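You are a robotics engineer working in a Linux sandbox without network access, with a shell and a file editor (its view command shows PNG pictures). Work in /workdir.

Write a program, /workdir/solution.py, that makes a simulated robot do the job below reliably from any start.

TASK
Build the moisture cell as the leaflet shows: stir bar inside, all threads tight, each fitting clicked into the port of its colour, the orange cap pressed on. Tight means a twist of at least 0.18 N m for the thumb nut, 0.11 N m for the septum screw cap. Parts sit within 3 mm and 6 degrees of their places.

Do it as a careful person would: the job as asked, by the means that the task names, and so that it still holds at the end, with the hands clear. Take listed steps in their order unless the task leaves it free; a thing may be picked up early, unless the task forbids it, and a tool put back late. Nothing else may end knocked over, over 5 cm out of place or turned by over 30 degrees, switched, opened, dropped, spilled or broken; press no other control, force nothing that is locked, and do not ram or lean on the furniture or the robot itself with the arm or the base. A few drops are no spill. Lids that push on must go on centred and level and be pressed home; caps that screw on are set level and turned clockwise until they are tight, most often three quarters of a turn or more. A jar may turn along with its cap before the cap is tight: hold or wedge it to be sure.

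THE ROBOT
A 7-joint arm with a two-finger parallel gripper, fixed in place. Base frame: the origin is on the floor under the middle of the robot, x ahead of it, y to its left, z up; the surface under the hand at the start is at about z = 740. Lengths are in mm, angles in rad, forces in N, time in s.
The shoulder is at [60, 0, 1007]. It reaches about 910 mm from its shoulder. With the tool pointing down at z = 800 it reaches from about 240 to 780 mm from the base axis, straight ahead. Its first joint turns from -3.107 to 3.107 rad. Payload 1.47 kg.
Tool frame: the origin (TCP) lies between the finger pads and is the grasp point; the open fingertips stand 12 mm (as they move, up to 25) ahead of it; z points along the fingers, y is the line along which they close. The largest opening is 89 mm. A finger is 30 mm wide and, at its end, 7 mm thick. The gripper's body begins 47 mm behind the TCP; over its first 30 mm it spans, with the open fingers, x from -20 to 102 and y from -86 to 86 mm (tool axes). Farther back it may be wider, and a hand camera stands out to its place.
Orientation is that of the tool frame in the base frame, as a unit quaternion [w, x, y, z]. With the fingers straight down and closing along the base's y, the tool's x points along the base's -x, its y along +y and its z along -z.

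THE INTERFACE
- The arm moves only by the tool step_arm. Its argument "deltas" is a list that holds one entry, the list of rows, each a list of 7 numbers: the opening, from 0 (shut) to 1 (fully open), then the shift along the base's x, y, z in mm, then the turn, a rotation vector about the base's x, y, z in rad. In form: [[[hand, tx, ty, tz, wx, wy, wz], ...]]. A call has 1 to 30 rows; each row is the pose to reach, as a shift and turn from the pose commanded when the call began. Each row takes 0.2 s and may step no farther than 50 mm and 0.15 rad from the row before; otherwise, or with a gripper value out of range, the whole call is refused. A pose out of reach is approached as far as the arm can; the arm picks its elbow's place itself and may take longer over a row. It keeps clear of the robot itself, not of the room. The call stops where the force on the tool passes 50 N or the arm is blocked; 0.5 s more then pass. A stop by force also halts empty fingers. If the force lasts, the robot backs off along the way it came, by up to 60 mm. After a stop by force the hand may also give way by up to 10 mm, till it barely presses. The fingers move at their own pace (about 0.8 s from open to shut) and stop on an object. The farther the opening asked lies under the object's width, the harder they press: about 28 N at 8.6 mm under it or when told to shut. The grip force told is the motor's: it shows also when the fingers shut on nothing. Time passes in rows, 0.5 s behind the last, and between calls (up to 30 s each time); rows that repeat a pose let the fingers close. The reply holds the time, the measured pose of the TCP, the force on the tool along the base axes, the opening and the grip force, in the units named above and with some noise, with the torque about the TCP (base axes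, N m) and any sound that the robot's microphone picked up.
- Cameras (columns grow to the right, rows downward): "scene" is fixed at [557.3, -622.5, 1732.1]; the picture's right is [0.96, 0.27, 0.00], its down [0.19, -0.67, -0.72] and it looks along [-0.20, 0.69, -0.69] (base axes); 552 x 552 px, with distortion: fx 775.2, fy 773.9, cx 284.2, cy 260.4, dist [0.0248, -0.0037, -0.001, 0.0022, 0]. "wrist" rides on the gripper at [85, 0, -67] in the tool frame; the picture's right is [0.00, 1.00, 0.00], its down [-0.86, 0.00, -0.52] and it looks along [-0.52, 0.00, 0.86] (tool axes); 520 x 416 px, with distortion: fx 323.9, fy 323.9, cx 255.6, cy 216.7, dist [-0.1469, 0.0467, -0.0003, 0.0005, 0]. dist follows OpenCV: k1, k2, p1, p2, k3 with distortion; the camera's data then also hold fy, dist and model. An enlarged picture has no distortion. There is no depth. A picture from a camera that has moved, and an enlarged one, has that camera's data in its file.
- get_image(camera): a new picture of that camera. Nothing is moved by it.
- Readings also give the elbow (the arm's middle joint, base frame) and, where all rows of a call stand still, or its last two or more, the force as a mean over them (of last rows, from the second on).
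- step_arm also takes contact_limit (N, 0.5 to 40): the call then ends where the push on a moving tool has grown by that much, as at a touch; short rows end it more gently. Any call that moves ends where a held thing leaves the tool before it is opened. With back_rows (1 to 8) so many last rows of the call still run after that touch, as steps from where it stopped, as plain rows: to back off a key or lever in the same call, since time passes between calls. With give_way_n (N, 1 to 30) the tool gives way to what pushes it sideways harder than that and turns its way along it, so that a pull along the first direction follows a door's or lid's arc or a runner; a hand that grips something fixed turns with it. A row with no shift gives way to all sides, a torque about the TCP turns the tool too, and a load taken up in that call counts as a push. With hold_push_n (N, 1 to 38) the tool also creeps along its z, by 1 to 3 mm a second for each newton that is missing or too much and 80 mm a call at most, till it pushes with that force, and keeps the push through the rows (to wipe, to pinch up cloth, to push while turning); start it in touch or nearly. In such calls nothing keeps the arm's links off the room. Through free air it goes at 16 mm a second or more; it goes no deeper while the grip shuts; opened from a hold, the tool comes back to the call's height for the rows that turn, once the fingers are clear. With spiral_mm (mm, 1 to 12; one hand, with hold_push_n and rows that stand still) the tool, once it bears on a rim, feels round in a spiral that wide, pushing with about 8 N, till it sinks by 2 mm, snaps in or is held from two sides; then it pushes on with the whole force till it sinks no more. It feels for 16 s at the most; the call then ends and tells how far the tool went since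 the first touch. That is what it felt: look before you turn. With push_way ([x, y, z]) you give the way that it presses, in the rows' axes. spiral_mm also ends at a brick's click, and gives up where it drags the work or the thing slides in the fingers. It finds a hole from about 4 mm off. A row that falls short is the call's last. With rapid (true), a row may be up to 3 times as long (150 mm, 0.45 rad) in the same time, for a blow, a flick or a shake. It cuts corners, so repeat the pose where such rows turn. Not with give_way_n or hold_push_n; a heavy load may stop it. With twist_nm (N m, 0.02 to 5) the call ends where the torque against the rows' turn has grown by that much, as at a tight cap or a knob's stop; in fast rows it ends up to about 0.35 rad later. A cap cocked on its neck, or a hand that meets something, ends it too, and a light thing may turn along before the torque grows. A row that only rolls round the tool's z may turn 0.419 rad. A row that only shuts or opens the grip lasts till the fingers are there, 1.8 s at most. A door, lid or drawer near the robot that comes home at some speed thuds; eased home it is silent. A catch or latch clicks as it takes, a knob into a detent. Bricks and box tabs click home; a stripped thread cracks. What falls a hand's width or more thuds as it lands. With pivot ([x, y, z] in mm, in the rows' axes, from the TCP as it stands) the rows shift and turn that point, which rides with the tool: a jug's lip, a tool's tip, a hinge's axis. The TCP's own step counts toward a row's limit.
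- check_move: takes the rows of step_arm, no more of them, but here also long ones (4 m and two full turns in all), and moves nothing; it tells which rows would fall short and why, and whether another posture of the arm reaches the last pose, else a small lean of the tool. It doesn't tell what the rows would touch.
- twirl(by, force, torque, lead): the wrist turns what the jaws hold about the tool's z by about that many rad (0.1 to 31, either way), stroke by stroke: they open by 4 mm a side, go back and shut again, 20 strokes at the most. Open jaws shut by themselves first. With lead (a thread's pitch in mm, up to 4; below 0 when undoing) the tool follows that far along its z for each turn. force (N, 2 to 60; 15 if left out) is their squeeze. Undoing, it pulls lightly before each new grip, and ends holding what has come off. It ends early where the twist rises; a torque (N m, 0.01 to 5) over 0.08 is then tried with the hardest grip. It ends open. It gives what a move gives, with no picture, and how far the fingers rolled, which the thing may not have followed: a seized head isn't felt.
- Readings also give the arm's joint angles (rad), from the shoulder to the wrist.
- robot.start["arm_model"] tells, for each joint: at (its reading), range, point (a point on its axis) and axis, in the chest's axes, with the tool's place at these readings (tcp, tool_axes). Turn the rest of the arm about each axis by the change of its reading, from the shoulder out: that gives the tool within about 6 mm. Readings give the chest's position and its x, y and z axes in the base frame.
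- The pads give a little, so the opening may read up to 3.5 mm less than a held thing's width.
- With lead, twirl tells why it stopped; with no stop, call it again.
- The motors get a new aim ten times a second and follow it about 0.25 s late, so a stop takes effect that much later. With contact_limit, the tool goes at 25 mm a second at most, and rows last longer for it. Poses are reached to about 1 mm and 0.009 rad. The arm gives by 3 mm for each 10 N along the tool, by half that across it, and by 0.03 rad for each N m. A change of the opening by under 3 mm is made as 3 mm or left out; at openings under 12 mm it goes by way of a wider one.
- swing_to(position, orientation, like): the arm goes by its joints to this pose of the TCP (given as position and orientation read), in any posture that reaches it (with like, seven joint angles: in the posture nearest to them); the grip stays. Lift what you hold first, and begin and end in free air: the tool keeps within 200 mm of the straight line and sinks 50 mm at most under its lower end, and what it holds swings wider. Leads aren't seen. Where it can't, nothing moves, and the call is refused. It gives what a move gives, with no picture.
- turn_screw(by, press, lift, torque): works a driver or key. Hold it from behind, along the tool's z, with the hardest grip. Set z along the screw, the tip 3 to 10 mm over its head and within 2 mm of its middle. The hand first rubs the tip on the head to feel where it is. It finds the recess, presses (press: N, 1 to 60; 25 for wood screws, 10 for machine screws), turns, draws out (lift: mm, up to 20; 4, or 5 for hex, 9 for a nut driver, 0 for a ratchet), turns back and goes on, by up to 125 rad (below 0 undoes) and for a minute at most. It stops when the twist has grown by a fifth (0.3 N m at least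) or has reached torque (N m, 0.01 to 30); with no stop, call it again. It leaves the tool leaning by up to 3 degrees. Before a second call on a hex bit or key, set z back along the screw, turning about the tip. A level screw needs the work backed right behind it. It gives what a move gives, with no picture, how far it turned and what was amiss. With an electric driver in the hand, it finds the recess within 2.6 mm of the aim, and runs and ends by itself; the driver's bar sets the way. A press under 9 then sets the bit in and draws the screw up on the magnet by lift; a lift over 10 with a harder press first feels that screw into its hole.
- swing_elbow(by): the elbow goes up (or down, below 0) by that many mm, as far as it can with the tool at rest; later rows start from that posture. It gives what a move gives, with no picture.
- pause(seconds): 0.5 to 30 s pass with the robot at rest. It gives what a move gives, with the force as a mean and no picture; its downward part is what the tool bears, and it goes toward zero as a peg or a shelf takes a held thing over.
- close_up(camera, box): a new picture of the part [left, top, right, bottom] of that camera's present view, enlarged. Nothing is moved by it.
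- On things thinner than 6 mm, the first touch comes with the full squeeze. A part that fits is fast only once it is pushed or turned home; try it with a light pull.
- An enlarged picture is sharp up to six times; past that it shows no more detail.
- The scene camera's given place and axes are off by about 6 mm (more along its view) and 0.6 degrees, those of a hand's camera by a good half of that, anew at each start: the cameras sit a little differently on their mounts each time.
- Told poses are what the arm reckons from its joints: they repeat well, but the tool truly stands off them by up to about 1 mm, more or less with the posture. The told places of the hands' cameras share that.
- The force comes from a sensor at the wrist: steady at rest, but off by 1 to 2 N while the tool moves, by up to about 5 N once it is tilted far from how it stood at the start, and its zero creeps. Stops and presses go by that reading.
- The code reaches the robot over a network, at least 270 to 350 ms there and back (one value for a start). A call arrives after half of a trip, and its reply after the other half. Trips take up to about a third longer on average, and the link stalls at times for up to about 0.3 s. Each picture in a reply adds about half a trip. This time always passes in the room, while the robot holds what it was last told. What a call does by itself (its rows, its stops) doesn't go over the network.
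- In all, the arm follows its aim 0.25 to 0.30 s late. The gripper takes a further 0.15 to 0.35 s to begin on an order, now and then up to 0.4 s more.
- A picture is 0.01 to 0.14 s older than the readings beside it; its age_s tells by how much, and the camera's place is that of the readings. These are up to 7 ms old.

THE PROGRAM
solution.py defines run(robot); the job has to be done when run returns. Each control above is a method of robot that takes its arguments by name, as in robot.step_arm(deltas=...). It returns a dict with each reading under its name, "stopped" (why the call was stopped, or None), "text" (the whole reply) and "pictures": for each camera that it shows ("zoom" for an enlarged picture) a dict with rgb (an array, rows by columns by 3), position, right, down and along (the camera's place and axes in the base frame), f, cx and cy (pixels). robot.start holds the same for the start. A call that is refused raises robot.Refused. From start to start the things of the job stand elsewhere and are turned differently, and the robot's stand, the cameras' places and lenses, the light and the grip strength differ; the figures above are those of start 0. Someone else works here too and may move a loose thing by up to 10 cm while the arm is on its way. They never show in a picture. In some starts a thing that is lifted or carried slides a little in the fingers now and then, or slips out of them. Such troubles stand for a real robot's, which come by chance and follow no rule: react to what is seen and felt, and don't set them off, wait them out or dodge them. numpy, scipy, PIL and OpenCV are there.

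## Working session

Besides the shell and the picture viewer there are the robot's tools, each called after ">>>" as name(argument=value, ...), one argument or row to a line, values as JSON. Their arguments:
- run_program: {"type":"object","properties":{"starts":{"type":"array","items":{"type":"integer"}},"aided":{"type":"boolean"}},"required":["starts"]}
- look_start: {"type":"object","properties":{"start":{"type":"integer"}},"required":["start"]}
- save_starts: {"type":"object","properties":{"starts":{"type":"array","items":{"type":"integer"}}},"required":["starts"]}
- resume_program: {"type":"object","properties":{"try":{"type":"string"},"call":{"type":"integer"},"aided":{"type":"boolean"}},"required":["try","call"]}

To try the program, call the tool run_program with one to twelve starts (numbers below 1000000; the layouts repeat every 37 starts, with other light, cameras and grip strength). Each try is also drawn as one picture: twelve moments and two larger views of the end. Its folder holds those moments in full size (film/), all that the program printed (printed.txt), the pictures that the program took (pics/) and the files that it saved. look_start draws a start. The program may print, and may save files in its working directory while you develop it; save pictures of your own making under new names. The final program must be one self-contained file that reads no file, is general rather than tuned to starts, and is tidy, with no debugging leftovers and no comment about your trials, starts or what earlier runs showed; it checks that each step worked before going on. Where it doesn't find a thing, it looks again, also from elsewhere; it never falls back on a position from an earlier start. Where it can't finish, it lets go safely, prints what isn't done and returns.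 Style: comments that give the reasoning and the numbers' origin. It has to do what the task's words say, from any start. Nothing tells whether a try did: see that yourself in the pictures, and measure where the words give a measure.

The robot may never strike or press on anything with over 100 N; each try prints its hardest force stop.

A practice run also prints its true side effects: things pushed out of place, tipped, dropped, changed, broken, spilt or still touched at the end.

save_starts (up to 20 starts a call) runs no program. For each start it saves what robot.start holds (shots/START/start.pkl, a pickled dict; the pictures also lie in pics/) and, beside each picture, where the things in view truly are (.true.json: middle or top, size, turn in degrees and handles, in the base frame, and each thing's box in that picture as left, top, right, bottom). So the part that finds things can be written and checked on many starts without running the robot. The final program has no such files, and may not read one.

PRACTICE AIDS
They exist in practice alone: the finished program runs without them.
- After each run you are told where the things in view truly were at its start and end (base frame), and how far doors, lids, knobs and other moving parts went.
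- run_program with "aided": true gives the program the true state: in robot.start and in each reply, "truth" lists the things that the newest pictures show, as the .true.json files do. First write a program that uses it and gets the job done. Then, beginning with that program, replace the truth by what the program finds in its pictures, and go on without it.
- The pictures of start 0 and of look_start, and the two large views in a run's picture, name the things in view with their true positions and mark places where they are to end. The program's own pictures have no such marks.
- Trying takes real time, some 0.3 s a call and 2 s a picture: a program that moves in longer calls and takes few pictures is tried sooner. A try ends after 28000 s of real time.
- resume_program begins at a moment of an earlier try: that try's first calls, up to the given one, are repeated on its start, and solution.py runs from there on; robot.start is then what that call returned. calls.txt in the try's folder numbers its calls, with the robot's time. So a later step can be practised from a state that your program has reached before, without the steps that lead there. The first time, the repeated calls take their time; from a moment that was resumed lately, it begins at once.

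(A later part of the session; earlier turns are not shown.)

```bash
cd /workdir; cat src/10_geometry.py src/30_kit.py
```

```text
"""Builds the moisture cell in the order of its leaflet.

The hand camera is calibrated on the cell's base, and each part is found by fitting its model to the edges
and colours in the pictures. For each part a hold is planned that suits both where it lies and where it
goes; if there is none, it is first moved to the open bench. Parts are lowered by touch, pressed till they
click or turned till they are tight, and looked at in their places before the next step begins.

Lengths are in mm, angles in rad, forces in N."""

import collections
import contextlib
import functools
import itertools
import math

import cv2
import numpy as np
from scipy import linalg, ndimage
from scipy.spatial.transform import Rotation

EX, EY, UP = np.eye(3)


# ---------------------------------------------------------------- geometry

def unit(v):
    v = np.asarray(v, float)
    return v / np.maximum(np.linalg.norm(v, axis=-1, keepdims=True), 1e-12)


def norm(v):
    return float(np.linalg.norm(v))


def wrap(angle):
    return (angle + math.pi) % (2 * math.pi) - math.pi


def turn(rotvec):
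    return cv2.Rodrigues(np.asarray(rotvec, float))[0]


def rotvec_of(R):
    return Rotation.from_matrix(R).as_rotvec()


def heading(angle):
    return np.array([math.cos(angle), math.sin(angle), 0.0])


def bearing(v):
    return math.atan2(v[1], v[0])


def angle_between(a, b):
    return math.atan2(norm(np.cross(a, b)), float(np.dot(a, b)))


def shortest_turn(a, b):
    """The smallest rotation that takes direction a to direction b."""
    return turn(unit(np.cross(a, b)) * angle_between(a, b))


class Pose:
    """A rigid placement: R holds the frame's axes as columns, p is its origin."""

    def __init__(self, p=(0, 0, 0), R=None):
        self.p = np.array(p, float)
        self.R = np.eye(3) if R is None else np.array(R, float)

    def __call__(self, points):
        return np.asarray(points, float) @ self.R.T + self.p

    def __mul__(self, other):
        return Pose(self(other.p), self.R @ other.R)

    def local(self, points):
        return (np.asarray(points, float) - self.p) @ self.R

    def inverse(self):
        return Pose(-self.p @ self.R, self.R.T)

    def shifted(self, shift):
        return Pose(self.p + shift, self.R)

    def turned(self, R, about):
        return Pose(about + R @ (self.p - about), R @ self.R)

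    @property
    def axis(self):
        return self.R[:, 2]

    @property
    def yaw(self):
        return bearing(self.R[:, 0])


def upright(p, yaw=0.0):
    return Pose(p, turn(UP * yaw))


class Lathe:
    """A solid of revolution about its z: outer and inner outlines as (height, radius), rising.

    A clear one hides nothing; on a smooth one the bends of the outline don't show as rims."""

    def __init__(self, outer, inner=None, at=(0, 0, 0), clear=False, smooth=False):
        self.outer = np.array(outer, float)
        self.inner = None if inner is None else np.array(inner, float)
        self.at = np.array(at, float)
        self.clear, self.smooth = clear, smooth
        self.low, self.high = self.outer[0, 0], self.outer[-1, 0]
        self.radius = self.outer[:, 1].max()
        through = inner is not None and self.inner[0, 0] == self.low and self.inner[-1, 0] == self.high
        self.bore = self.inner[:, 1].min() if through else -np.inf

    def edges(self, eye, spacing):
        """Points and tangents of the rims and of the flanks that the eye sees edge-on."""
        eye = eye - self.at
        points, tangents = [], []
        rims = self.outer[[0, -1]] if self.smooth else self.outer
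        for h, r in rims if self.inner is None else [*rims, *self.inner]:
            n = int(np.clip(2 * math.pi * r / spacing, 12, 120))
            a = (np.arange(n) + 0.5) * 2 * math.pi / n
            points.append(np.column_stack([r * np.cos(a), r * np.sin(a), np.full(n, h)]))
            tangents.append(np.column_stack([-np.sin(a), np.cos(a), np.zeros(n)]))
        for (h0, r0), (h1, r1) in zip(self.outer, self.outer[1:]):
            if h1 - h0 < 2.5 and not self.smooth:
                continue
            cosine = (r0 + (r1 - r0) / (h1 - h0) * (eye[2] - h0)) / max(math.hypot(*eye[:2]), 1e-6)
            if abs(cosine) < 1:
                n = int(np.clip((h1 - h0) / spacing, 2, 40))
                for side in (-1, 1):
                    out = heading(bearing(eye) + side * math.acos(cosine))
                    a, b = out * r0 + UP * h0, out * r1 + UP * h1
                    points.append(a + np.outer((np.arange(n) + 0.5) / n, b - a))
                    tangents.append(np.tile(unit(b - a), (n, 1)))
        return np.vstack(points) + self.at, np.vstack(tangents)

    def holds(self, points, margin):
        q = points - self.at
        h, r = q[..., 2], np.hypot(q[..., 0], q[..., 1])
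        inside = (h > self.low + margin) & (h < self.high - margin)
        inside &= r < np.interp(h, *self.outer.T) - margin
        if self.inner is not None:
            inside &= r > np.interp(h, *self.inner.T, left=-1, right=-1) + margin
        return inside

    def distance(self, points):
        """Distance to the stack of cylinders that enclose the outer outline, less a bore right through."""
        q = points - self.at
        h, r = q[..., 2], np.hypot(q[..., 0], q[..., 1])
        best = np.full(h.shape, np.inf)
        for (h0, r0), (h1, r1) in zip(self.outer, self.outer[1:]):
            if h1 > h0:
                a, b = np.maximum(r - max(r0, r1), self.bore - r), np.maximum(h0 - h, h - h1)
                best = np.minimum(best, np.hypot(np.maximum(a, 0), np.maximum(b, 0))
                                  + np.minimum(np.maximum(a, b), 0))
        return best

    def extent(self, way):
        """How far it reaches in a direction."""
        return float((self.outer @ [way[2], math.hypot(*way[:2])]).max() + self.at @ way)

    def corners(self):
        r = self.radius
        return np.array(list(itertools.product((-r, r), (-r, r), (self.low, self.high)))) + self.at


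class Block:
    """A box, given by its spans along x, y and z."""
    clear = False

    def __init__(self, x, y, z):
        self.spans = np.array([sorted(x), sorted(y), sorted(z)], float)
        self.middle = self.spans.mean(1)
        self.half = (self.spans[:, 1] - self.spans[:, 0]) / 2

    def edges(self, eye, spacing):
        points, tangents = [], []
        for k in range(3):
            i, j = (k + 1) % 3, (k + 2) % 3
            n = int(min(2 * self.half[k] / spacing, 40))
            for a, b in itertools.product(self.spans[i], self.spans[j]):
                line = np.zeros((n, 3))
                line[:, k] = self.spans[k, 0] + (np.arange(n) + 0.5) / max(n, 1) * 2 * self.half[k]
                line[:, i], line[:, j] = a, b
                points.append(line)
                tangents.append(np.tile(np.eye(3)[k], (n, 1)))
        return np.vstack(points), np.vstack(tangents)

    def holds(self, points, margin):
        return (np.abs(points - self.middle) < self.half - margin).all(-1)

    def distance(self, points):
        d = np.abs(points - self.middle) - self.half
        return np.linalg.norm(np.maximum(d, 0), axis=-1) + np.minimum(d.max(-1), 0)

    def extent(self, way):
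        return float(self.middle @ way + self.half @ np.abs(way))

    def corners(self):
        return np.array(list(itertools.product(*self.spans)))


def hidden(points, eye, solids):
    """Which of the points an opaque solid hides from the eye (all in the solids' frame)."""
    rays = unit(eye - points)
    covered = np.zeros(len(points), bool)
    for solid in solids:
        if solid.clear:
            continue
        # Walk each ray only over the stretch where it crosses the solid's bounding box.
        corners = solid.corners()
        with np.errstate(divide='ignore', invalid='ignore'):
            a, b = (corners[0] - points) / rays, (corners[-1] - points) / rays
        enter = np.maximum(np.nanmax(np.minimum(a, b), axis=1), 0.3)
        leave = np.minimum(np.nanmin(np.maximum(a, b), axis=1), np.linalg.norm(eye - points, axis=1))
        k = np.flatnonzero((leave > enter) & ~covered)
        if len(k):
            share = np.linspace(0, 1, 40) ** 1.5
            steps = enter[k, None] + (leave - enter)[k, None] * share
            covered[k] = solid.holds(points[k, None] + steps[..., None] * rays[k, None], 0.05).any(1)
    return covered


def outline(solids, pose, eye, spacing):
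    """The edge points and tangents of a thing, in its own frame, that it doesn't hide itself."""
    own_eye = pose.local(eye)
    points, tangents = (np.vstack(column) for column in zip(*(solid.edges(own_eye, spacing) for solid in solids)))
    keep = ~hidden(points, own_eye, solids)
    return points[keep], tangents[keep]


# ---------------------------------------------------------------- the kit
# Sizes are in mm, measured on the parts in calibrated close-ups. A part's z is its axis and
# its origin the middle of the end that is lowest in the finished cell.

class Kind:
    """A sort of thing.

    bands: its coloured faces, the most telling colour first.
    grip: width, lowest and highest point of the stretch that the pads may take.
    rests: the ways in which it is looked for on the bench.
    period: the turn about its axis after which it looks the same; 0 if it is round."""

    def __init__(self, name, solids, bands=(), grip=None, rests=('upright',), period=0.0):
        self.name, self.solids, self.grip, self.rests, self.period = name, solids, grip, rests, period
        self.skin = [np.concatenate(column) for column in zip(*bands)]
        corners = np.vstack([solid.corners() for solid in solids])
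        self.hull = Block(*zip(corners.min(0), corners.max(0)))
        self.middle = self.hull.middle
        self.height = corners[:, 2].max()
        self.radius = np.abs(corners[:, :2]).max()
        self.size = norm(self.hull.half)

    def extent(self, way):
        return max(solid.extent(way) for solid in self.solids)

    def placed(self, middle, R):
        return Pose(middle - R @ self.middle, R)


class Thing:
    """One object in the room; its pose is None while its place is unknown."""

    def __init__(self, kind, pose=None):
        self.kind, self.pose = kind, pose

    @property
    def middle(self):
        return self.pose(self.kind.middle)


def band(colour, first, last, at=(0, 0, 0)):
    """Spots of one colour on a round face that runs between two (height, radius)."""
    rings = np.linspace(first, last, 2 + int(math.dist(first, last) / 9))
    spots = np.array([heading(a) * r + UP * h + at for h, r in rings for a in np.arange(10) * math.pi / 5])
    return np.full(len(spots), colour), spots


def mark(h, r, x=0.0, y=0.0):
    """A circle that shows in pictures but hides nothing: the rim of a hole."""
    return Lathe([(h, r)], at=(x, y, 0), clear=True)


def stand(name, half_length, height, hole, hole_places):
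    solids = [Block((-half_length, half_length), (-28, 28), (0, 3)),
              Block((-half_length, half_length), (-20, 20), (3, height))]
    bands = [band('pale', (height, 12), (height, 15), EX * x) for x in (18 - half_length, half_length - 18)]
    return Kind(name, solids + [mark(height, hole, x) for x in hole_places], bands, period=math.pi)


PLUG = [(0, 3.3), (2, 5), (9, 5), (11, 5), (16, 5)]
PLUG_LENGTH = 16.0


def fitting(name, colour, tail=0.0, tail_radius=0.0, nub=False):
    """A ribbed head (16 across, 34 long) over a plug with a black ring, and a tail under that."""
    shape = PLUG + [(16, 8.05), (49, 8.05), (50, 7.1)] + ([(50, 4), (56, 4)] if nub else [])
    shape = ([(0, tail_radius), (tail, tail_radius)] if tail else []) + [(h + tail, r) for h, r in shape]
    bands = [band(colour, (tail + 19, 8.05), (tail + 47, 8.05)),
             band('light', (tail + 56, 2), (tail + 56, 1)) if nub else band(colour, (tail + 50, 5), (tail + 50, 2))]
    rests = ('racked', 'lying') if tail else ('lying', 'upright', 'inverted')
    return Kind(name, [Lathe(shape)], bands, (16.1, tail + 16, tail + 49), rests)


STUDS = [np.array([x, 20.0, 0.0]) for x in (-64, 64)]
BASE_TOP, STUD_SHOULDER, STUD_TOP = 35.0, 110.0, 129.2
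BASE_SINK = 0.5  # a fit of the ring and the studs puts the base this much higher than a touch does
BASE_MARKS = [Lathe([(BASE_TOP, 33.9), (45.5, 33.9)], [(BASE_TOP, 28.9), (43.5, 28.9), (45.5, 30.9)])] + [
    Lathe([(BASE_TOP, 5.95), (STUD_SHOULDER, 5.95), (STUD_SHOULDER, 2.95), (STUD_TOP - 1, 2.95), (STUD_TOP, 2)],
          at=stud) for stud in STUDS]
BASE = Kind('base', [Block((-85, 85), (-60, 60), (0, BASE_TOP - BASE_SINK)), Block((-107, 107), (-11, 11), (0, 3))]
            + [Lathe([(3, 5), (4.5, 5)], at=EX * x) for x in (-97.5, 97.5)] + BASE_MARKS,
            [band('blue', (45, 31), (45, 32))], period=2 * math.pi)

# The five ports stand on a circle of 28 mm, counter-clockwise from the side of the stud holes.
LID_TOP, PORT_TOP, NECK_TOP = 10.0, 18.0, 28.0
PORTS = {colour: heading(math.radians(90 + 72 * k)) * 28
         for k, colour in enumerate(('orange', 'black', 'green', 'yellow', 'blue'))}
LID = Kind('lid', [Block((-78, 78), (-50, 50), (0, LID_TOP)),
                   Lathe([(LID_TOP, 8), (NECK_TOP - 1, 8), (NECK_TOP, 7)], [(NECK_TOP - 1.2, 4.25), (NECK_TOP, 5.6)])]
           + [Lathe([(LID_TOP, 8.35), (PORT_TOP, 8.35)], [(PORT_TOP - 1.5, 5.05), (PORT_TOP, 6.65)], port)
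              for port in PORTS.values()]
           + [mark(LID_TOP, 3.5, *stud[:2]) for stud in STUDS],
           [band(colour, (PORT_TOP, 7), (PORT_TOP, 7.2), PORTS[colour])
            for colour in ('green', 'yellow', 'blue', 'orange', 'black')],
           (16, PORT_TOP - 0.2, NECK_TOP - 1), period=2 * math.pi)

GLASS_FLOOR = 4.0
ANY_WAY = ('upright', 'inverted', 'lying')
# The tilt of the axis in each rest. A tipped glass or septum rests on the edge of its foot and on its shoulder.
TILTS = {'upright': 0, 'racked': 0, 'tipped': 1.16, 'lying': math.pi / 2, 'inverted': math.pi}
# What shows through the glass is bent, so it counts as opaque; the rim at 49.7 is its blue line.
GLASS = Kind('glass cell', [Lathe([(0, 27), (16, 27), (34.2, 42), (49.7, 42), (72, 42)],
                                  [(6, 23.5), (17.8, 23.5), (34, 38.5), (72, 38.5)])],
             (), (84, 42.8, 72), ANY_WAY + ('tipped',))
GLASS_FOOT = (54, 0, 16)  # a second grip, for a glass that stands on its rim
# Many a bright edge looks like the bar, so the darker ground on all its sides counts as well.
BAR_GROUND = np.array([(0, y, h) for y in (-9, 9) for h in np.linspace(-3, 28, 7)] + [(0, 0, -6), (0, 0, 31)] * 3)
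BAR = Kind('stir bar', [Lathe([(0.1, 1), (1.2, 2.9), (4, 4), (21, 4), (23.8, 2.9), (24.9, 1)], smooth=True)],
           [band('white', (3.5, 4), (21.5, 4)), (np.full(len(BAR_GROUND), 'dim'), BAR_GROUND)], (8, 3, 22), ('lying',))
RING = Kind('seal ring', [Lathe([(0, 46.5), (12, 46.5)], [(0, 43), (9, 43), (9, 38), (12, 38)])],
            [band('brick', (12, 41), (12, 44))], (11.6, 4.8, 12))
NUT = Kind('thumb nut', [Lathe([(0, 7.75), (5, 7.75), (5, 13.05), (16, 13.05)], [(0, 3.3), (16, 3.3)])],
           [band('dark', (16, 10.5), (16, 6)), band('black', (7, 13.05), (14, 13.05)),
            band('dark', (5, 9), (5, 11))], (26.2, 6.8, 16), ANY_WAY)
SEPTUM = Kind('septum', [Lathe([(0, 3.5), (0.7, 4.2), (8, 4.2), (8, 7.5), (16, 7.5), (17, 6.5)])],
              [band('red', (10, 7.5), (15, 7.5)), band('red', (17, 5), (17, 2)), band('red', (2, 4.2), (7, 4.2))],
              (15, 8, 16), ANY_WAY + ('tipped',))
SCREW_CAP = Kind('septum screw cap', [Lathe([(0, 12), (20.5, 12)], [(0, 8.5), (18, 8.5), (18, 4), (20.5, 4)])],
                 [band('light', (20.5, 9.5), (20.5, 6.5)), band('grey', (3, 12), (18, 12)),
                  band('black', (20.5, 2), (20.5, 1))], (24.2, 3.8, 20.5), ANY_WAY)
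TUBE = Kind('drying tube', [Lathe(PLUG + [(16, 10.5), (32, 10.5), (66, 10.35)]), mark(66, 8.55)],
            [band('orange', (19, 10.5), (29, 10.5)), band('light', (36, 10.35), (62, 10.35))],
            (20.8, 16, 66), ('lying', 'upright', 'inverted'))
SIEVE = Kind('sieve cartridge', [Lathe([(0.8, 8), (5.8, 8), (51.8, 8), (56.8, 8)])],
             [band('tan', (9, 8), (49, 8)), band('tan', (56.8, 5.5), (56.8, 2))], (16, 46.5, 57), ('upright', 'lying'))
CAP = Kind('orange cap', [Lathe([(0, 13.5), (25, 13.5)]), mark(0, 10.7)],
           [band('orange', (3, 13.5), (22, 13.5)), band('orange', (25, 9), (25, 3)),
            band('orange', (0, 12), (0, 12.2))], (27, 3.8, 25), ANY_WAY)
STOPPER = fitting('port stopper', 'yellow')
ELECTRODE = fitting('electrode', 'black', 36, 3, nub=True)
DRAIN = fitting('drain tube', 'green', 36, 2)
DOSER = fitting('dosing tip', 'blue', 36, 2)

# In the order in which they are looked for: what is found can't be mistaken for a later, plainer part.
PARTS = [LID, RING, DRAIN, DOSER, ELECTRODE, STOPPER, TUBE, CAP, SIEVE, SEPTUM, GLASS, NUT, NUT, SCREW_CAP, BAR]

RACK_TOP = 64.0
STANDS = [stand('rack', 81, RACK_TOP, 8, ()), stand('stopper stand', 66, 28, 5.65, (-30, 30)),
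          stand('septum stand', 56, 14, 4.8, (-25, 25)), stand('sieve stand', 28.5, 26, 8.75, (0,))]

# The leaflet is a board 420 wide whose top leans 145 back at a height of 265; its origin is the
# middle of its foot. As an obstacle it is a flight of steps that encloses the board and its prop.
LEAFLET_LEAN = Pose((0, 0, 0), turn(-EX * math.atan2(145, 265)))
LEAFLET_FACE = [Block((-210.5, 210.5), (0, 1), (0, 302))]
LEAFLET = Kind('leaflet', [Block((-212, 212), (h * 145 / 265 - 2, 192), (0, h + 19)) for h in range(0, 265, 19)])
```

```bash
cd /workdir; cat src/40_arm.py src/50_bench.py
```

```text
# ---------------------------------------------------------------- the arm

FULL_OPEN = 89.0


class Trouble(Exception):
    """A step went wrong in a way that a fresh attempt may mend."""


def tips_ahead(width):
    """How far the fingertips stand ahead of the TCP: they swing on 55 mm links, from 12 to 25."""
    return math.sqrt(55 ** 2 - (width / 2 - 8.9) ** 2) - 30


def tool_down(p, yaw, pitch=0.0):
    """Fingers down, the camera's side towards `yaw`; a pitch swings the fingers towards that side."""
    return Pose(p, np.column_stack([heading(yaw), heading(yaw - math.pi / 2), -UP]) @ turn(EY * pitch))


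def finger_solids(width):
    tip = tips_ahead(width)
    return [block for side in (-1, 1) for block in (
        Block((-16.5, 16.5), (side * width / 2, side * (width / 2 + 9)), (tip - 45, tip)),
        Block((-16.5, 16.5), (side * (width / 2 + 6), side * (width / 2 + 16)), (tip - 62, tip - 14)),
        Block((-14, 14), (side * (width / 2 + 6), side * (width / 2 + 40)), (tip - 72, tip - 48)))]


def lattice(x, y, z, spacing):
    """Points on the faces of a box."""
    axes = [np.linspace(a, b, max(2, math.ceil(abs(b - a) / spacing) + 1)) for a, b in (x, y, z)]
    points = np.array(list(itertools.product(*axes)))
    return points[((points == points[0]) | (points == points[-1])).any(1)]


# Body, camera, camera bracket and the box on the far side, in tool axes.
HAND_BODY = [((-21, 21), (-50, 50), (-85, -47)), ((-34, 34), (-50, 50), (-155, -95)),
             ((68, 108), (-15, 15), (-100, -54)), ((35, 68), (-7, 7), (-140, -100)),
             ((-64, -30), (-21, 21), (-137, -82))]


@functools.cache
def hand_points(width, tight=False):
    """Points on the hand at an opening (whole mm), each with the room that it needs round it.

    For tight places the margins are smaller, and the points closer so that no stud slips between them."""
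    tip, points, room = tips_ahead(width), [], []
    for rise in (0, 3, 7, 12, 18, 25, 33, 42, 52, 61):
        # A finger is 7 mm thick at its end and thickens towards its joint; its corners are rounded.
        half = 12.5 if rise == 0 else 15.5
        ring = lattice((-half, half), (width / 2, width / 2 + 7 + 0.42 * rise), (0, 0), 4.5)[::2]
        ring = ring[(np.abs(ring[:, 0]) == half) | (ring[:, 1] == ring[0, 1]) | (ring[:, 1] == ring[-1, 1])
                    | (rise == 0)]
        points.append(ring + UP * (tip - rise))
        room.append(np.full(len(ring), (0.5 + 0.05 * rise) * (0.4 if tight else 1)))
    joint, elbow = np.array([0, width / 2 + 33, tip - 61]), np.array([0, 58 + 0.33 * width, -52 - 0.3 * width])
    link = np.array([joint + (elbow - joint) * t + EX * x for t in np.linspace(0, 1, 6) for x in (-8, 0, 8)])
    finger = np.vstack(points + [link])
    room = np.concatenate(room + [np.full(len(link), 5.0 if tight else 7.0)])
    body = np.vstack([lattice(*spans, 7.5 if tight else 13) for spans in HAND_BODY])
    return (np.vstack([finger, finger * [1, -1, 1], body]),
            np.concatenate([room, room, np.full(len(body), 3.0 if tight else 7.0)]))


class Linkage:
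    """The arm's joints as robot.start describes them; all methods take many postures at once."""

    def __init__(self, start):
        model, chest = start['arm_model'], np.array(start['chest position'])
        self.at = np.array(model['at'])
        self.low, self.high = np.array(model['range']).T
        self.points, self.axes = np.array(model['point']) + chest, unit(model['axis'])
        self.tool = Pose(model['tcp'] + chest, Rotation.from_matrix(np.transpose(model['tool_axes'])).as_matrix())
        self.shoulder = self.points[1]
        # Past these bends the hand would come near the forearm.
        self.low[5], self.high[5] = max(self.low[5], -1.5), min(self.high[5], 2.3)
        self.shunned = []  # postures to which the robot has refused to swing

    def forward(self, q):
        """Tool axes and places, and the joints' points and axes."""
        R, p = np.tile(np.eye(3), (len(q), 1, 1)), np.zeros((len(q), 3))
        points, axes = [], []
        for k, (point, axis) in enumerate(zip(self.points, self.axes)):
            points.append(R @ point + p)
            axes.append(R @ axis)
            K, a = np.cross(np.eye(3), axis), (q[:, k] - self.at[k])[:, None, None]
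            R = R @ (np.eye(3) + np.sin(a) * K + (1 - np.cos(a)) * (K @ K))
            p = points[-1] - R @ point
        return R @ self.tool.R, R @ self.tool.p + p, np.stack(points, 1), np.stack(axes, 1)

    def inverse(self, poses, seed=None):
        """Elbow-up postures for tool poses, and how awkward each is (infinite if out of reach)."""
        want_R, want_p = np.array([pose.R for pose in poses]), np.array([pose.p for pose in poses])
        if seed is None:
            wrist = want_p - 240 * want_R[:, :, 2] - self.shoulder
            q = np.tile([0, 0, 0, 1.7, 0, 1.3, 0.0], (len(poses), 1))
            q[:, 0] = np.arctan2(wrist[:, 1], wrist[:, 0])
            # Roll the hand as it would be rolled after standing the wanted pose upright.
            level = [shortest_turn(pose.axis, -UP) @ pose.R[:, 0] for pose in poses]
            q[:, 6] = wrap(q[:, 0] - [bearing(x) for x in level])
            q[:, 5] -= 1.2 * (want_R[:, :2, 2] * unit(wrist[:, :2])).sum(1)
        else:
            q = np.tile(np.array(seed, float), (len(poses), 1))
        swivel = q[0, 2]
        for k in range(45):
            q = np.clip(q, self.low + 0.06, self.high - 0.06)
            R, p, points, axes = self.forward(q)
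            # Lengths count in units of 300 mm, to weigh about as much as angles.
            miss = np.hstack([(want_p - p) / 300, Rotation.from_matrix(want_R @ R.transpose(0, 2, 1)).as_rotvec()])
            J = np.concatenate([np.cross(axes, p[:, None] - points) / 300, axes], 2).transpose(0, 2, 1)
            # The spare joint keeps the others off their ends, and else the elbow where it began. Swivelling
            # would hardly open a folded elbow, and only bring the forearm against the shoulder.
            wish = (np.maximum(self.low + 0.35 - q, 0) - np.maximum(q - self.high + 0.35, 0)) * 0.8
            wish[:, 2] += 0.25 * (swivel - q[:, 2])
            wish[:, 3] = 0
            wish *= k < 35
            grown = J @ J.transpose(0, 2, 1) + np.eye(6) * (0.02 if k < 12 else 0.001)
            step = wish + (J.transpose(0, 2, 1) @ np.linalg.solve(grown, miss[..., None] - J @ wish[..., None]))[..., 0]
            q = q + step * np.minimum(1, 0.4 / np.maximum(np.abs(step).max(1, keepdims=True), 1e-9))
        room = np.minimum(q - self.low, self.high - q)
        weakest = np.linalg.svd(J, compute_uv=False)[:, -1]
        fold = np.maximum(np.abs(q[:, 2]) - 0.3, 0) * np.maximum(q[:, 3] - 2.6, 0)
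        # Awkward are joints near their ends, a stretched arm, an elbow far back where no camera sees it,
        # and an arm that is folded up sideways.
        awkward = (8 * np.maximum(0.4 - room, 0).sum(1) + 25 * np.maximum(0.22 - weakest, 0) + 0.3 * q[:, 2] ** 2
                   + 0.2 * q[:, 4] ** 2 + 6 * np.maximum(-0.55 - q[:, 1], 0) + 40 * fold)
        for posture in self.shunned:
            awkward += 6 * (np.abs(q - posture)[:, :6].max(1) < 0.4)
        reached = (np.abs(miss).max(1) < 1e-3) & (room.min(1) > 0.05) & (q[:, 3] > 0.6) & (fold < 0.15)
        return q, np.where(reached, awkward, np.inf)

    def pose(self, q):
        R, p, _, _ = self.forward(np.array([q]))
        return Pose(p[0], R[0])

    def give(self, q):
        """How far (mm, rad) the tool yields to each N and N m: as the robot's data say, and by another
        1.2 mrad for each N m on a joint. The joints' share sends a tool that is pushed up outward as well."""
        R, p, points, axes = (a[0] for a in self.forward(np.array([q])))
        J = np.hstack([np.cross(axes, p - points) / 1000, axes]).T
        wrist = linalg.block_diag(R @ np.diag([0.15, 0.15, 0.3]) @ R.T, 0.03 * np.eye(3))
        return wrist + np.diag([1.2] * 3 + [0.0012] * 3) @ J @ J.T

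    def limbs(self, q):
        """Balls that enclose the wrist, the forearm and the elbow: centres and radii."""
        R, p, points, _ = (a[0] for a in self.forward(np.array([q])))
        wrist = [p - R[:, 2] * back for back in (170, 210, 250)]
        forearm = np.linspace(points[5], points[3], 8)
        return np.vstack([wrist, forearm]), np.array([52] * 3 + [62, 62] + [75] * 6)


class Arm:
    """The robot's controls in terms of poses."""

    def __init__(self, robot):
        self.robot, self.reading = robot, robot.start
        self.linkage = Linkage(robot.start)
        self.opening = min(FULL_OPEN, self.reading['width'] + 0.5)
        self.lens = View(robot.start['pictures']['wrist'])
        self.camera_in_tool = self.linkage.tool.inverse() * self.lens.told
        self.mount = Pose()
        self.zero = np.zeros(6)
        self.clicked = False  # whether a click has been heard since this was last reset

    def call(self, control, **arguments):
        try:
            reply = getattr(self.robot, control)(**arguments)
        except self.robot.Refused as refusal:
            raise Trouble(f'{control} was refused: {refusal}') from refusal
        if 'position' in reply:
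            self.reading = reply
        self.clicked |= any(line.startswith('heard') and ('snap' in line or 'click' in line)
                            for line in reply['text'].splitlines())
        return reply

    @property
    def pose(self):
        w, x, y, z = self.reading['orientation']
        return Pose(self.reading['position'], Rotation.from_quat([x, y, z, w]).as_matrix())

    @property
    def posture(self):
        return np.array(self.reading['joint angles'])

    @property
    def width(self):
        return self.reading['width']

    @property
    def wrench(self):
        """Force and torque on the tool, over what the sensor read when it was last known to be free."""
        force = self.reading.get('mean force', self.reading['wrist_force'])
        return np.array([*force, *self.reading['torque']]) - self.zero

    def tare(self):
        self.zero = self.zero + self.wrench

    def rows(self, steps, **options):
        """Runs rows of (shift, turn) from the commanded pose; gives why it stopped, or None."""
        hand = self.opening / FULL_OPEN
        return self.call('step_arm', deltas=[[[hand, *map(float, step)] for step in steps]], **options)['stopped']

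    def shift(self, shift, rotvec=(0, 0, 0), stride=30.0, **options):
        """A straight move by so much, `stride` mm a row."""
        move = np.concatenate([shift, rotvec])
        count = max(1, math.ceil(norm(shift) / stride), math.ceil(norm(rotvec) / 0.12))
        for first in range(0, count, 30):
            stopped = self.rows([move * (k + 1) / count for k in range(min(30, count - first))], **options)
            if stopped:
                return stopped
        return None

    def move(self, pose, stride=30.0, **options):
        now = self.pose
        return self.shift(pose.p - now.p, rotvec_of(pose.R @ now.R.T), stride, **options)

    def settle(self, pose, point=(0, 0, 0), within=0.4):
        """Nudges the tool till a point that rides with it stands over its place.

        Each move ends some 0.3 mm off at random, so small misses are averaged rather than chased."""
        for count in (2, 3, 4):
            miss = pose(point) - self.pose(point)
            if norm(miss * [1, 1, 0.4]) < within * count / 2:
                break
            self.shift(miss if norm(miss) > 1.4 else miss / count)

    def bear(self, force, point):
        """Moves the commanded pose so that the tool pushes straight down through a point with a force."""
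        wanted = force * np.concatenate([UP, np.cross(point - self.pose.p, UP) / 1000])
        move = self.linkage.give(self.posture) @ (self.wrench - wanted)
        self.shift(move[:3], move[3:], stride=4.0)

    def grip(self, opening):
        self.opening = float(np.clip(opening, 0, FULL_OPEN))
        self.rows(np.zeros((2, 6)))

    def swing(self, q, splits=2):
        """Goes to a posture by the joints. A refused swing is halved: its way may have sagged too far."""
        pose = self.linkage.pose(q)
        x, y, z, w = Rotation.from_matrix(pose.R).as_quat().tolist()
        try:
            return self.call('swing_to', position=pose.p.tolist(), orientation=[w, x, y, z], like=q.tolist())['stopped']
        except Trouble:
            if not splits:
                raise
        return self.swing((self.posture + q) / 2, splits - 1) or self.swing(q, splits - 1)

    def camera_at(self, tool):
        return tool * self.camera_in_tool * self.mount

    def viewpoint(self, point, distance, yaw, pitch=0.0):
        """The tool pose that has a point on the camera's axis, at a distance."""
        camera = self.camera_at(tool_down((0, 0, 0), yaw, pitch))
        return tool_down(point - camera.axis * distance - camera.p, yaw, pitch)

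    def look(self, points=None, border=0.0):
        """A picture of the hand camera, enlarged to frame some points with a border (mm) if given."""
        if points is None:
            picture = self.call('get_image', camera='wrist')['pictures']['wrist']
        else:
            camera, size = self.camera_at(self.pose), self.lens.size
            pixels = self.lens.project(np.atleast_2d(points), camera)
            pad = border * self.lens.focal[0] / max(camera.local(np.atleast_2d(points))[:, 2].mean(), 50)
            # Beyond six times an enlargement shows no more detail.
            half = size / 2 * np.clip(((np.ptp(pixels, axis=0) + 2 * pad) / size).max(), 1 / 6, 1)
            centre = np.clip((pixels.min(0) + pixels.max(0)) / 2, half, size - half)
            box = np.round([*(centre - half), *(centre + half)]).astype(int).tolist()
            picture = self.call('close_up', camera='wrist', box=box)['pictures']['zoom']
        # The camera's told place and the tool's differ by a millimetre or so; all is reckoned from the tool's.
        view = View(picture)
        view.tool = Pose(self.pose.p, view.told.R @ self.camera_in_tool.R.T)
        view.told = view.tool * self.camera_in_tool
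        view.camera = view.told * self.mount
        view.fingers = [(finger_solids(self.width), view.tool)]
        return view


# ---------------------------------------------------------------- the bench and moving over it

BENCH_LEVEL = 740.0


@functools.cache
def husk(kind):
    """Points on the outside of a part, for keeping it clear of other things while it is carried."""
    return np.vstack([solid.edges(np.array([1e4, 0, 0]), 6)[0] for solid in kind.solids])


class Bench:
    """What is known to stand where."""

    def __init__(self, shoulder):
        self.level = BENCH_LEVEL
        self.base, self.leaflet = Thing(BASE), Thing(LEAFLET)
        self.stands = [Thing(kind) for kind in STANDS]
        self.parts = [Thing(kind) for kind in PARTS]
        self.column = Thing(Kind('robot', [Lathe([(-400, 100), (80, 100)])]), Pose(shoulder))

    def things(self):
        every = [self.base, self.leaflet, self.column, *self.stands, *self.parts]
        return [thing for thing in every if thing.pose is not None]

    def part(self, kind):
        return next(thing for thing in self.parts if thing.kind is kind)

    def gaps(self, points, need, skip=(), enough=40.0):
        """The gaps between balls (centres, radii) and all things but those to skip, up to `enough`."""
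        need = np.broadcast_to(need, points.shape[:-1]).ravel()
        cloud = points.reshape(-1, 3)
        gaps = np.full(len(cloud), float(enough))
        for thing in self.things():
            if thing in skip:
                continue
            reach = thing.kind.size + need.max() + enough
            k = np.flatnonzero(np.abs(cloud[:, 0] - thing.middle[0]) < reach)
            k = k[np.abs(cloud[k, 1] - thing.middle[1]) < reach]
            if len(k):
                own = thing.pose.local(cloud[k])
                near = thing.kind.hull.distance(own) - need[k] < gaps[k]
                k, own = k[near], own[near]
            for solid in thing.kind.solids if len(k) else ():
                gaps[k] = np.minimum(gaps[k], solid.distance(own) - need[k])
        return gaps.reshape(points.shape[:-1])

    def room(self, points, need, skip=()):
        return float(self.gaps(points, need, skip).min())

    def shapes(self, skip=()):
        return [(thing.kind.solids, thing.pose) for thing in self.things() if thing not in skip]

    def screens(self, eye, point, radius, skip=()):
        """The things that may hide a ball from the eye."""
        line, need = np.linspace(point, eye, 40), np.linspace(radius, 0, 40) + 5
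        return [(thing.kind.solids, thing.pose) for thing in self.things() if thing not in skip
                and (thing.kind.hull.distance(thing.pose.local(line)) < need).any()]

    def clearance(self, kind, pose):
        """How high over the bench the lowest point of a part is."""
        return pose.p[2] - kind.extent(-pose.R[2]) - self.level

    def dropped(self, kind, pose):
        return pose.shifted(-UP * self.clearance(kind, pose))

    def resting(self, kind, rest, point, yaw):
        """The pose of a thing that rests on the bench, or in the rack, with its middle over a point."""
        R = turn(UP * yaw) @ turn(EY * TILTS[rest])
        origin = RACK_TOP - kind.grip[1] if rest == 'racked' else 0 if rest == 'upright' else kind.extent(-R[2])
        return kind.placed([*point[:2], self.level + origin + R[2] @ kind.middle], R)


class Pilot:
    """Takes the hand, and what it carries, from place to place without touching anything."""

    def __init__(self, arm, bench):
        self.arm, self.bench, self.linkage = arm, bench, arm.linkage
        self.carried, self.seat = None, None  # the thing in the hand, and its pose in tool axes
        self.blocked = []  # tool poses on the way to which the hand has met something unforeseen

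    def gap(self, tool, q=None, width=None):
        """The least gap between the arm, with its load, and the bench or anything on it."""
        points, need = hand_points(round(self.arm.width if width is None else width))
        if self.carried:
            load = self.seat(husk(self.carried.kind))
            points, need = np.vstack([points, load]), np.concatenate([need, np.zeros(len(load))])
        points = tool(points)
        gap = min(self.bench.room(points, need, (self.carried,)), np.min(points[:, 2] - need) - self.bench.level)
        return gap if q is None else min(gap, self.limb_gap(q))

    def limb_gap(self, q):
        points, need = self.linkage.limbs(q)
        return min(self.bench.room(points, need, (self.carried, self.bench.column)),
                   np.min(points[:, 2] - need) - self.bench.level)

    def clear_way(self, a, b, margin):
        """Whether the straight way between two postures keeps a margin (mm) all along."""
        # No point of the hand moves by more than these many mm for each radian of a joint.
        length = np.abs(b - a) @ [800, 800, 500, 600, 250, 280, 130]
        return all(self.gap(self.linkage.pose(q), q) >= margin
                   for q in np.linspace(a, b, math.ceil(length / 45) + 2))

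    def raised(self, q, lift):
        """The posture with the tool lifted, and drawn in if it is far out; None if there is none."""
        tool = self.linkage.pose(q)
        inward = unit((self.linkage.shoulder - tool.p) * [1, 1, 0])
        postures, awkward = self.linkage.inverse([tool.shifted(UP * lift + inward * pull) for pull in (0, 50, 110)], q)
        return next((posture for posture, cost in zip(postures, awkward) if cost < np.inf), None)

    def headroom(self, tool, margin, width=None):
        """How far the tool has to rise to have a margin all round."""
        return next((lift for lift in range(0, 200, 15) if self.gap(tool.shifted(UP * lift), None, width) >= margin), 0)

    def rise(self, lift):
        if lift and (stopped := self.arm.shift(UP * lift)):
            raise Trouble(f'the hand stopped on its way up ({stopped})')

    def set_jaws(self, opening):
        """Opens or shuts the empty fingers, higher up if they have no room for that here."""
        self.rise(max(self.headroom(self.arm.pose, 8, width) for width in np.linspace(self.arm.width, opening, 4)))
        self.arm.grip(opening)

    def travel(self, goal, like):
        """Rises straight up till it is clear, swings over, and sinks straight down to the goal.

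        It ends in the posture for the goal that is nearest to the one given."""
        arm = self.arm
        (posture,), _ = self.linkage.inverse([goal], like)
        if norm(self.linkage.pose(posture).p - goal.p) > 3:
            raise Trouble('a pose is out of reach')
        self.rise(self.headroom(arm.pose, 24))
        drop = self.headroom(goal, 24)
        start, end = arm.posture, self.raised(posture, drop) if drop else posture
        for a, b in itertools.pairwise(self.route(start, posture if end is None else end)):
            # Short swings stay near the way that was checked.
            count = math.ceil(np.max(np.abs(b - a) / [0.9, 0.8, 1.0, 1.0, 1.5, 1.2, 3.2]))
            for q in np.linspace(a, b, count + 1)[1:]:
                try:
                    stopped = arm.swing(q)
                except Trouble:
                    self.linkage.shunned.append(like)
                    raise
                if stopped:
                    raise Trouble(f'the arm stopped on its way ({stopped})')
        if norm(goal.p - arm.pose.p) > 2 and (stopped := arm.move(goal)):
            raise Trouble(f'the hand stopped on its way down ({stopped})')

    def route(self, start, end):
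        """Postures from start to end between which the arm can swing freely, by the lowest way that is clear."""
        room = min(self.gap(self.linkage.pose(q), q) for q in (start, end)) - 3
        # Far out the tool is drawn in as it rises, so a first short lift may have to clear it for that.
        climbs = ((), (70,), (140,), (240,), (35, 140), (35, 240))
        lifted = functools.cache(lambda k, lift: self.raised((start, end)[k], lift))
        for margin in (20, 10):
            for up, down in sorted(itertools.product(climbs, climbs), key=lambda pair: sum(pair[0] + pair[1])):
                stops = [start, *(lifted(0, lift) for lift in up), *(lifted(1, lift) for lift in down[::-1]), end]
                if all(q is not None for q in stops) and all(
                        self.clear_way(a, b, min(margin, room)) for a, b in itertools.pairwise(stops)):
                    return stops
        raise Trouble('no clear way was found')

    def go_to_any(self, poses):
        """Goes to the easiest of some tool poses, the earlier ones preferred; tells if one was reached."""
        postures, awkward = self.linkage.inverse(poses)
        for k in np.argsort(awkward + 0.4 * np.arange(len(poses))):
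            if awkward[k] < 5 and self.gap(poses[k], postures[k]) > 15:
                with contextlib.suppress(Trouble):
                    self.travel(poses[k], postures[k])
                    return True
        return False
```

```bash
cd /workdir; cat src/70_grasps.py
```

```text
# ---------------------------------------------------------------- choosing a grasp

SPINS = np.arange(24) * math.pi / 12
RISES = (1.2, 4.2, 5.4)  # heights for the fingertips: over the bench, over a stand's foot, over the base's bolts
RING_WALL = 40.7  # a flat pad bridges 3 mm of the ring's inside, so the jaws' middle lies on this radius


def leans(pose):
    """Whether a part lies or slants, rather than standing on one of its ends."""
    return abs(pose.axis[2]) < 0.94


def spun(kind, pose):
    """Poses that can't be told from this one; a leaning part's have their y level, for the jaws to close along."""
    if kind.period:
        return [pose]
    if not leans(pose):
        return [pose * upright((0, 0, 0), spin) for spin in SPINS]
    level = unit(np.cross(UP, pose.axis))
    poses = [Pose(pose.p, np.column_stack([np.cross(y, pose.axis), y, pose.axis])) for y in (level, -level)]
    return poses + [p * Pose(2 * kind.middle, turn(EY * math.pi)) for p in poses if kind in (BAR, SIEVE)]


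class Hold:
    """A way to take a part: the tool's pose in the part's frame, and the width between the pads."""

    def __init__(self, tool, width, cost):
        self.tool, self.width, self.cost = tool, width, cost

    @property
    def coaxial(self):
        return self.tool.axis[2] < -0.999 and norm(self.tool.p[:2]) < 0.5


def pinches(kind, grip, start, end, depth=0.0):
    """Holds across a part's axis that suit the poses at both ends of a move, the best first.

    Each is given by the tool's tilt against that axis and by the place of the fingertips' middle.
    At the end these may reach farther down than usual by `depth`."""
    width, low, high = grip
    stretch = np.outer(np.arange(low + 0.5, high), UP)
    tips = np.array([(side, 0, h) for side in range(-15, 16) for h in np.arange(low - 12, high + 12)], float)
    holds = []
    for tilt in np.arange(-16, 16) * math.pi / 16:
        R = tool_down((0, 0, 0), 0, tilt).R
        fits, cost = np.ones(len(tips), bool), 0.0
        for pose, steepest, extra in ((start, 1.2, 0), (end, 1.6, depth)):
            up = pose.axis[2] if leans(pose) and kind is not LID else np.sign(pose.axis[2])
            down = np.array([math.copysign(math.sqrt(1 - up ** 2), tilt), 0, -up])
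            # The lower corner of the fingertips stays 1.2 mm off the bench, or off what the part goes into.
            floor, lean = -low if up == 1 else kind.extent(down), angle_between(R[:, 2], down)
            fits &= (tips @ down + 14 * abs(R[:, 0] @ down) <= floor + extra - 1.2) & (lean < steepest)
            # With the camera under a level hand, the picture hardly tells how far ahead a port is.
            cost += 0.8 * lean ** 2 + 0.5 * (lean > 0.1) + 1.0 * (R[:, 0] @ down > 0.7)
        across, _, ahead = np.moveaxis((stretch - tips[fits, None]) @ R, -1, 0)
        # The pads' flat is 26 wide and 36 long. A hold is the surer, the longer their line of touch is and the
        # farther it keeps from the fingertips.
        touch = (np.abs(across) < 13) & (ahead < 0) & (ahead > -36)
        length = np.maximum(touch.sum(1), 0.1)
        cost = (cost + 14 / length + 0.07 * np.abs((across * touch).sum(1) / length) + 0.01 * (ahead < -25).sum(1)
                + 0.25 * np.maximum(5 + (ahead * touch).sum(1) / length, 0))
        taken = set()
        for tip, price in sorted(zip(tips[fits][length >= 4], cost[length >= 4]), key=lambda pair: pair[1]):
            cell = round(tip[0] / 5), (tip[2] - low) // 5
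            if cell not in taken:
                taken.add(cell)
                holds.append(Hold(Pose(tip - R[:, 2] * tips_ahead(width), R), width, price))
    if kind is RING:
        holds = [Hold(hold.tool.shifted(EY * y), width, hold.cost) for hold in holds for y in (RING_WALL, -RING_WALL)
                 if abs(hold.tool(UP * tips_ahead(width))[0]) < 9]
    if kind is GLASS:  # it is large enough to meet the gripper's body
        points = hand_points(width + 4, True)[0]
        holds = [hold for hold in holds if kind.solids[0].distance(hold.tool(points)).min() > 1]
    if kind is LID:
        holds = [Hold(upright((0, 0, 0), spin) * hold.tool, width, hold.cost) for hold in holds for spin in SPINS]
    return sorted(holds, key=lambda hold: hold.cost)


def end_holds(kind):
    """Holds on the two ends of a part that lies where the fingers don't fit beside it.

    The jaws may close askew, as long as the line between the two touches stays in the pads' friction cone."""
    points, holds = husk(kind), []
    for askew in (0, 0.2, -0.2, 0.35, -0.35):
        frame = turn(EX * askew)
        along = points @ frame[:, 2]
        first, last = (points[np.abs(along - end) < 0.3].mean(0) * [0, 1, 1] for end in (along.min(), along.max()))
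        width, middle = np.ptp(along), (first + last) / 2
        if width > FULL_OPEN - 10 or angle_between(last - first, frame[:, 2]) > 0.3:
            continue
        for way, lean, side, rise in itertools.product((1, -1), (0, 0.25, -0.25), (0, 5, -5, 10, -10), RISES):
            R = frame @ np.column_stack([way * EY, way * UP, EX]) @ turn(EY * lean)
            tip = middle + frame @ [kind.radius - rise - 14 * abs(math.sin(lean)), side, 0]
            depth = (tip - middle) @ R[:, 2]
            if depth > 2.5:
                cost = 2 + 0.08 * abs(side) + 8 / depth + 2 * abs(askew)
                holds.append(Hold(Pose(tip - R[:, 2] * tips_ahead(width), R), width, cost))
    return holds


class Approach:
    """The hand at one end of a move: the part's pose as it is spun for that, the posture and the opening."""

    def __init__(self, pose=None, posture=None, opening=0.0, cost=math.inf):
        self.pose, self.posture, self.opening, self.cost = pose, posture, opening, cost


Move = collections.namedtuple('Move', 'hold taking placing')  # a hold, and its approaches at both ends


class Site:
    """One end of a move: a part's pose, the things that the hand may come near there, and the gaps
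    beside each pad that are tried, the widest first."""

    def __init__(self, pilot, kind, pose, skip, spares):
        self.pilot, self.pose, self.poses, self.skip, self.spares = pilot, pose, spun(kind, pose), skip, spares
        self.reached = {}
        self.tight = False  # whether the hand makes do with smaller margins

    def postures(self, hold):
        """Postures and their awkwardness for each spin; holds with one tilt differ too little to matter."""
        key = hold.tool.R.round(2).tobytes(), round(hold.tool.p[1] / 30)
        if key not in self.reached:
            self.reached[key] = self.pilot.linkage.inverse([pose * hold.tool for pose in self.poses])
        return self.reached[key]

    def over_bench(self, tools, opening):
        """At which of some tool poses the whole hand stays over the bench."""
        points, need = hand_points(round(opening), self.tight)
        return np.array([np.min(tool(points)[:, 2] - need) for tool in tools]) > self.pilot.bench.level - 0.5

    def tightness(self, tools, opening, margins=True):
        """The price of coming straight down to each tool pose: infinite where the hand would touch."""
        bench, (points, need) = self.pilot.bench, hand_points(round(opening), self.tight)
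        points, need = np.array([tool(points) for tool in tools]), need * margins
        gap = np.where(self.over_bench(tools, opening), 5.0, -1.0)
        for other in self.pilot.blocked:
            gap[[norm(tool.p - other.p) < 7 and np.abs(tool.R - other.R).max() < 0.15 for tool in tools]] = -1
        for lift in (0, 4, 20, 45):
            free = gap > 0
            if free.any():
                found = bench.gaps(points[free] + UP * lift, need, self.skip, 5).min(1)
                # What lies just under the fingertips does no harm, so only a touch counts at the very end.
                gap[free] = np.minimum(gap[free], found if lift else np.where(found > 0, 5, -1))
        return np.where(gap > 0, 0.12 * (5 - gap) ** 2, np.inf)

    def approach(self, hold, budget=12.0):
        """The cheapest approach with a hold; its cost is infinite if none is within the budget."""
        tools, (postures, awkward) = [pose * hold.tool for pose in self.poses], self.postures(hold)
        best = Approach()
        for spare in self.spares:
            opening, costs = min(hold.width + 2 * spare, FULL_OPEN), awkward + 0.2 * (self.spares[0] - spare)
            worth = np.flatnonzero(costs < min(budget, best.cost - 0.1))
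            if len(worth):
                costs[worth] += self.tightness([tools[k] for k in worth], opening)
            for k in sorted(worth[costs[worth] < min(budget, best.cost)], key=costs.__getitem__):
                (posture,), (exact,) = self.pilot.linkage.inverse([tools[k]], postures[k])
                # The fingers need their room when shut on the part, too: a neighbour may stand between them.
                if (exact < awkward[k] + 1.5 and self.pilot.limb_gap(posture) > 0
                        and self.tightness([tools[k]], hold.width, margins=False)[0] < np.inf):
                    best = Approach(self.poses[k], posture, opening, costs[k])
                    break
        return best


def source(pilot, thing, pose=None):
    return Site(pilot, thing.kind, pose or thing.pose, (thing,), (7, 5, 3.5))


def destination(pilot, thing, goal, hosts=()):
    return Site(pilot, thing.kind, goal, (thing, *hosts), (5, 3.2))


def best_move(holds, start, end, budget):
    """The cheapest move between two sites with one of some holds, or None."""
    best = None
    for hold in holds:
        if hold.cost > budget:
            break
        if hold.cost + start.postures(hold)[1].min() + end.postures(hold)[1].min() < budget:
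            placing = end.approach(hold, budget - hold.cost)
            cost = hold.cost + placing.cost
            taking = start.approach(hold, budget - cost) if cost < budget else Approach()
            if taking.pose:
                # Only a clear gain is worth more search.
                best, budget = Move(hold, taking, placing), cost + taking.cost - 0.25
    return best


def holds_for(kind, pose, goal):
    """The holds with which a part may be built in: threads are turned about the tool's axis, and the soft ring
    keeps its shape only between upright pads."""
    holds = pinches(kind, kind.grip, pose, goal)
    if kind in (NUT, SCREW_CAP):
        return [hold for hold in holds if hold.coaxial]
    return [hold for hold in holds if kind is not RING or hold.tool.axis[2] < -0.999]


def free_spots(pilot, finder, thing):
    """Points on the bench in easy reach that have much room round them, the best first."""
    bench, shoulder = pilot.bench, pilot.linkage.shoulder * [1, 1, 0]
    points = np.array([shoulder + heading(a) * r + UP * (bench.level + 10)
                       for r in range(380, 661, 20) for a in np.arange(0, 2 * math.pi, 20 / r)])
    points = points[[finder.inside(point) > thing.kind.radius + 50 for point in points]]
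    room = bench.gaps(points, 0, (thing,), 130)
    merit = room - 0.05 * np.linalg.norm(points - thing.middle, axis=1) - 0.1 * np.abs(
        np.linalg.norm((points - shoulder)[:, :2], axis=1) - 500)
    spots = []
    for k in np.argsort(-merit):
        if room[k] > norm(thing.kind.hull.half[:2]) + 25 and all(norm(points[k] - spot) > 110 for spot in spots):
            spots.append(points[k])
    return spots[:4]


def ways_out(pilot, thing, rest, tight=False, fall=0.0):
    """Holds, each with its approach, by which a part can be lifted and let go `fall` mm over such a rest on the
    bench; the best first."""
    kind, start = thing.kind, source(pilot, thing)
    start.tight = tight
    end = destination(pilot, thing, pilot.bench.resting(kind, rest, (0, 0), 0).shifted(UP * fall))
    grip = GLASS_FOOT if kind is GLASS and thing.pose.axis[2] < -0.7 else kind.grip
    holds = pinches(kind, grip, thing.pose, end.pose, fall + grip[1] * (rest == 'upright'))
    if rest == 'lying' and abs(thing.pose.axis[2]) < 0.5:
        holds += end_holds(kind)
    ways, budget = [], 14.0
    for hold in sorted(holds, key=lambda hold: hold.cost):
        if hold.cost < budget and end.over_bench([pose * hold.tool for pose in end.poses[:4]], hold.width + 6).any():
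            if (taking := start.approach(hold, budget - hold.cost)).pose:
                ways.append((hold, taking))
                budget = min(budget, hold.cost + taking.cost + 1.5)
    return sorted(ways, key=lambda way: way[0].cost + way[1].cost)


def parking_rests(thing):
    """How a part may be put down. One that is upside down has to be laid on its side first."""
    kind, up = thing.kind, thing.pose.axis[2]
    if kind in (RING, LID):
        return ('upright',)
    stands = kind.rests[0] == 'upright' and up > (-0.7 if kind in (GLASS, NUT, SCREW_CAP) else 0.7)
    return ('upright', 'lying') if stands else ('lying',)


def parkings(pilot, finder, thing):
    """Moves that bring a part to the open bench, the best first."""
    for rest, fall, tight in itertools.product(parking_rests(thing), (0, 6, 12), (False, True)):
        # Fingers that turn a squat part over can't set it quite down, so they let it go a little over the bench.
        if fall and abs(angle_between(thing.pose.axis, UP) - TILTS[rest]) < 0.7:
            continue
        ways, found = ways_out(pilot, thing, rest, tight, fall)[:8], False
        for spot in free_spots(pilot, finder, thing) if ways else ():
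            # A lying part is easiest to stand up when its lower end points away from the robot.
            inward = bearing(pilot.linkage.shoulder - spot)
            for yaw in inward + np.array([0, 0.7, -0.7, 1.4, -1.4]) if rest == 'lying' else [thing.pose.yaw]:
                end = destination(pilot, thing, pilot.bench.resting(thing.kind, rest, spot, yaw).shifted(UP * fall))
                for hold, taking in ways:
                    if (placing := end.approach(hold, 2.5)).pose:
                        yield Move(hold, taking, placing)
                        found = True
                        break
        if found:
            return


def slides(pilot, finder, thing):
    """Shifts by which a part can be slid over the bench without meeting anything, into the most room first."""
    bench, points, ranked = pilot.bench, thing.pose(husk(thing.kind)), []
    touching = min(bench.room(points, 0, (thing,)), 0) - 0.7
    # A lying part has to be pushed nearly along its axis, or it would roll away.
    ways = [(bearing(thing.pose.axis) + end + askew, abs(askew)) for end in (0, math.pi)
            for askew in np.linspace(-0.6, 0.6, 13)] if leans(thing.pose) else [(spin, 0) for spin in SPINS]
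    ways += [(bench.base.pose.yaw + spin, 0.7) for spin in SPINS[::6]]
    for (yaw, askew), distance in itertools.product(ways, (30, 50, 70, 100)):
        shift = heading(yaw) * distance
        path = np.array([points + shift * share for share in np.linspace(0, 1, distance // 4)])
        if bench.room(path, 0, (thing,)) > touching and finder.inside(thing.middle + shift) > 40:
            gaps = bench.gaps(path[-1], 0, (thing,), 30)
            ranked.append((0.1 * distance + 10 * askew - gaps.mean() - gaps.min() / 2, shift))
    return [shift for _, shift in sorted(ranked, key=lambda pair: pair[0])]


def pushers(pilot, thing, way):
    """Poses of the shut fingers from which a finger's back meets a part low down when they move along a way."""
    points, across, hand = thing.pose(husk(thing.kind)), np.cross(UP, way), hand_points(0)[0]
    # A finger's back slopes by 0.4 rad. Unless it is rolled upright, it meets a standing part at the top and tips it.
    for roll, lean, facing in itertools.product((0, 0.45) if leans(thing.pose) else (0.45, 0), (0, 0.2, -0.2), (1, -1)):
        R = turn(-across * roll) @ tool_down((0, 0, 0), bearing(way) + facing * math.pi / 2, lean).R
        nose = way + UP * (roll - 0.4)
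        rear = points[points @ nose < np.min(points @ nose) + 2].mean(0)
        for side, rise in itertools.product((0, 5, -5, 9, -9, 12, -12), RISES):
            tip = rear + across * side
            tip[2] = pilot.bench.level + rise + 14 * abs(math.sin(lean)) + 7 * math.sin(roll)
            if (rear - tip) @ R[:, 2] > -1:
                continue
            for back in range(12, 60, 4):
                tool = Pose(tip - way * back - R[:, 2] * tips_ahead(0), R)
                own = thing.pose.local(np.vstack([tool(hand) + UP * lift for lift in (0, 20, 45)]))
                if min(solid.distance(own).min() for solid in thing.kind.solids) > 3:
                    yield tool
                    break


def shoving(pilot, finder, thing):
    """For a part that no grasp can reach: the tool pose of the shut fingers just behind it, its posture, and the
    shift that pushes the part into the open; or None."""
    site, hopeless = source(pilot, thing), set()
    site.tight = True
    for shift in slides(pilot, finder, thing):
        way = round(bearing(shift), 2)
        if way in hopeless:
            continue
        hopeless.add(way)
        for tool in pushers(pilot, thing, unit(shift)):
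            if site.tightness([tool], 0)[0] < np.inf:
                hopeless.discard(way)
                tools = [tool.shifted(shift * share) for share in np.linspace(0, 1, 6)]
                if site.tightness(tools, 0).max() < np.inf:
                    postures, awkward = pilot.linkage.inverse(tools)
                    if awkward.max() < 5 and all(pilot.limb_gap(posture) > 0 for posture in postures):
                        return tool, postures[0], shift
    return None
```

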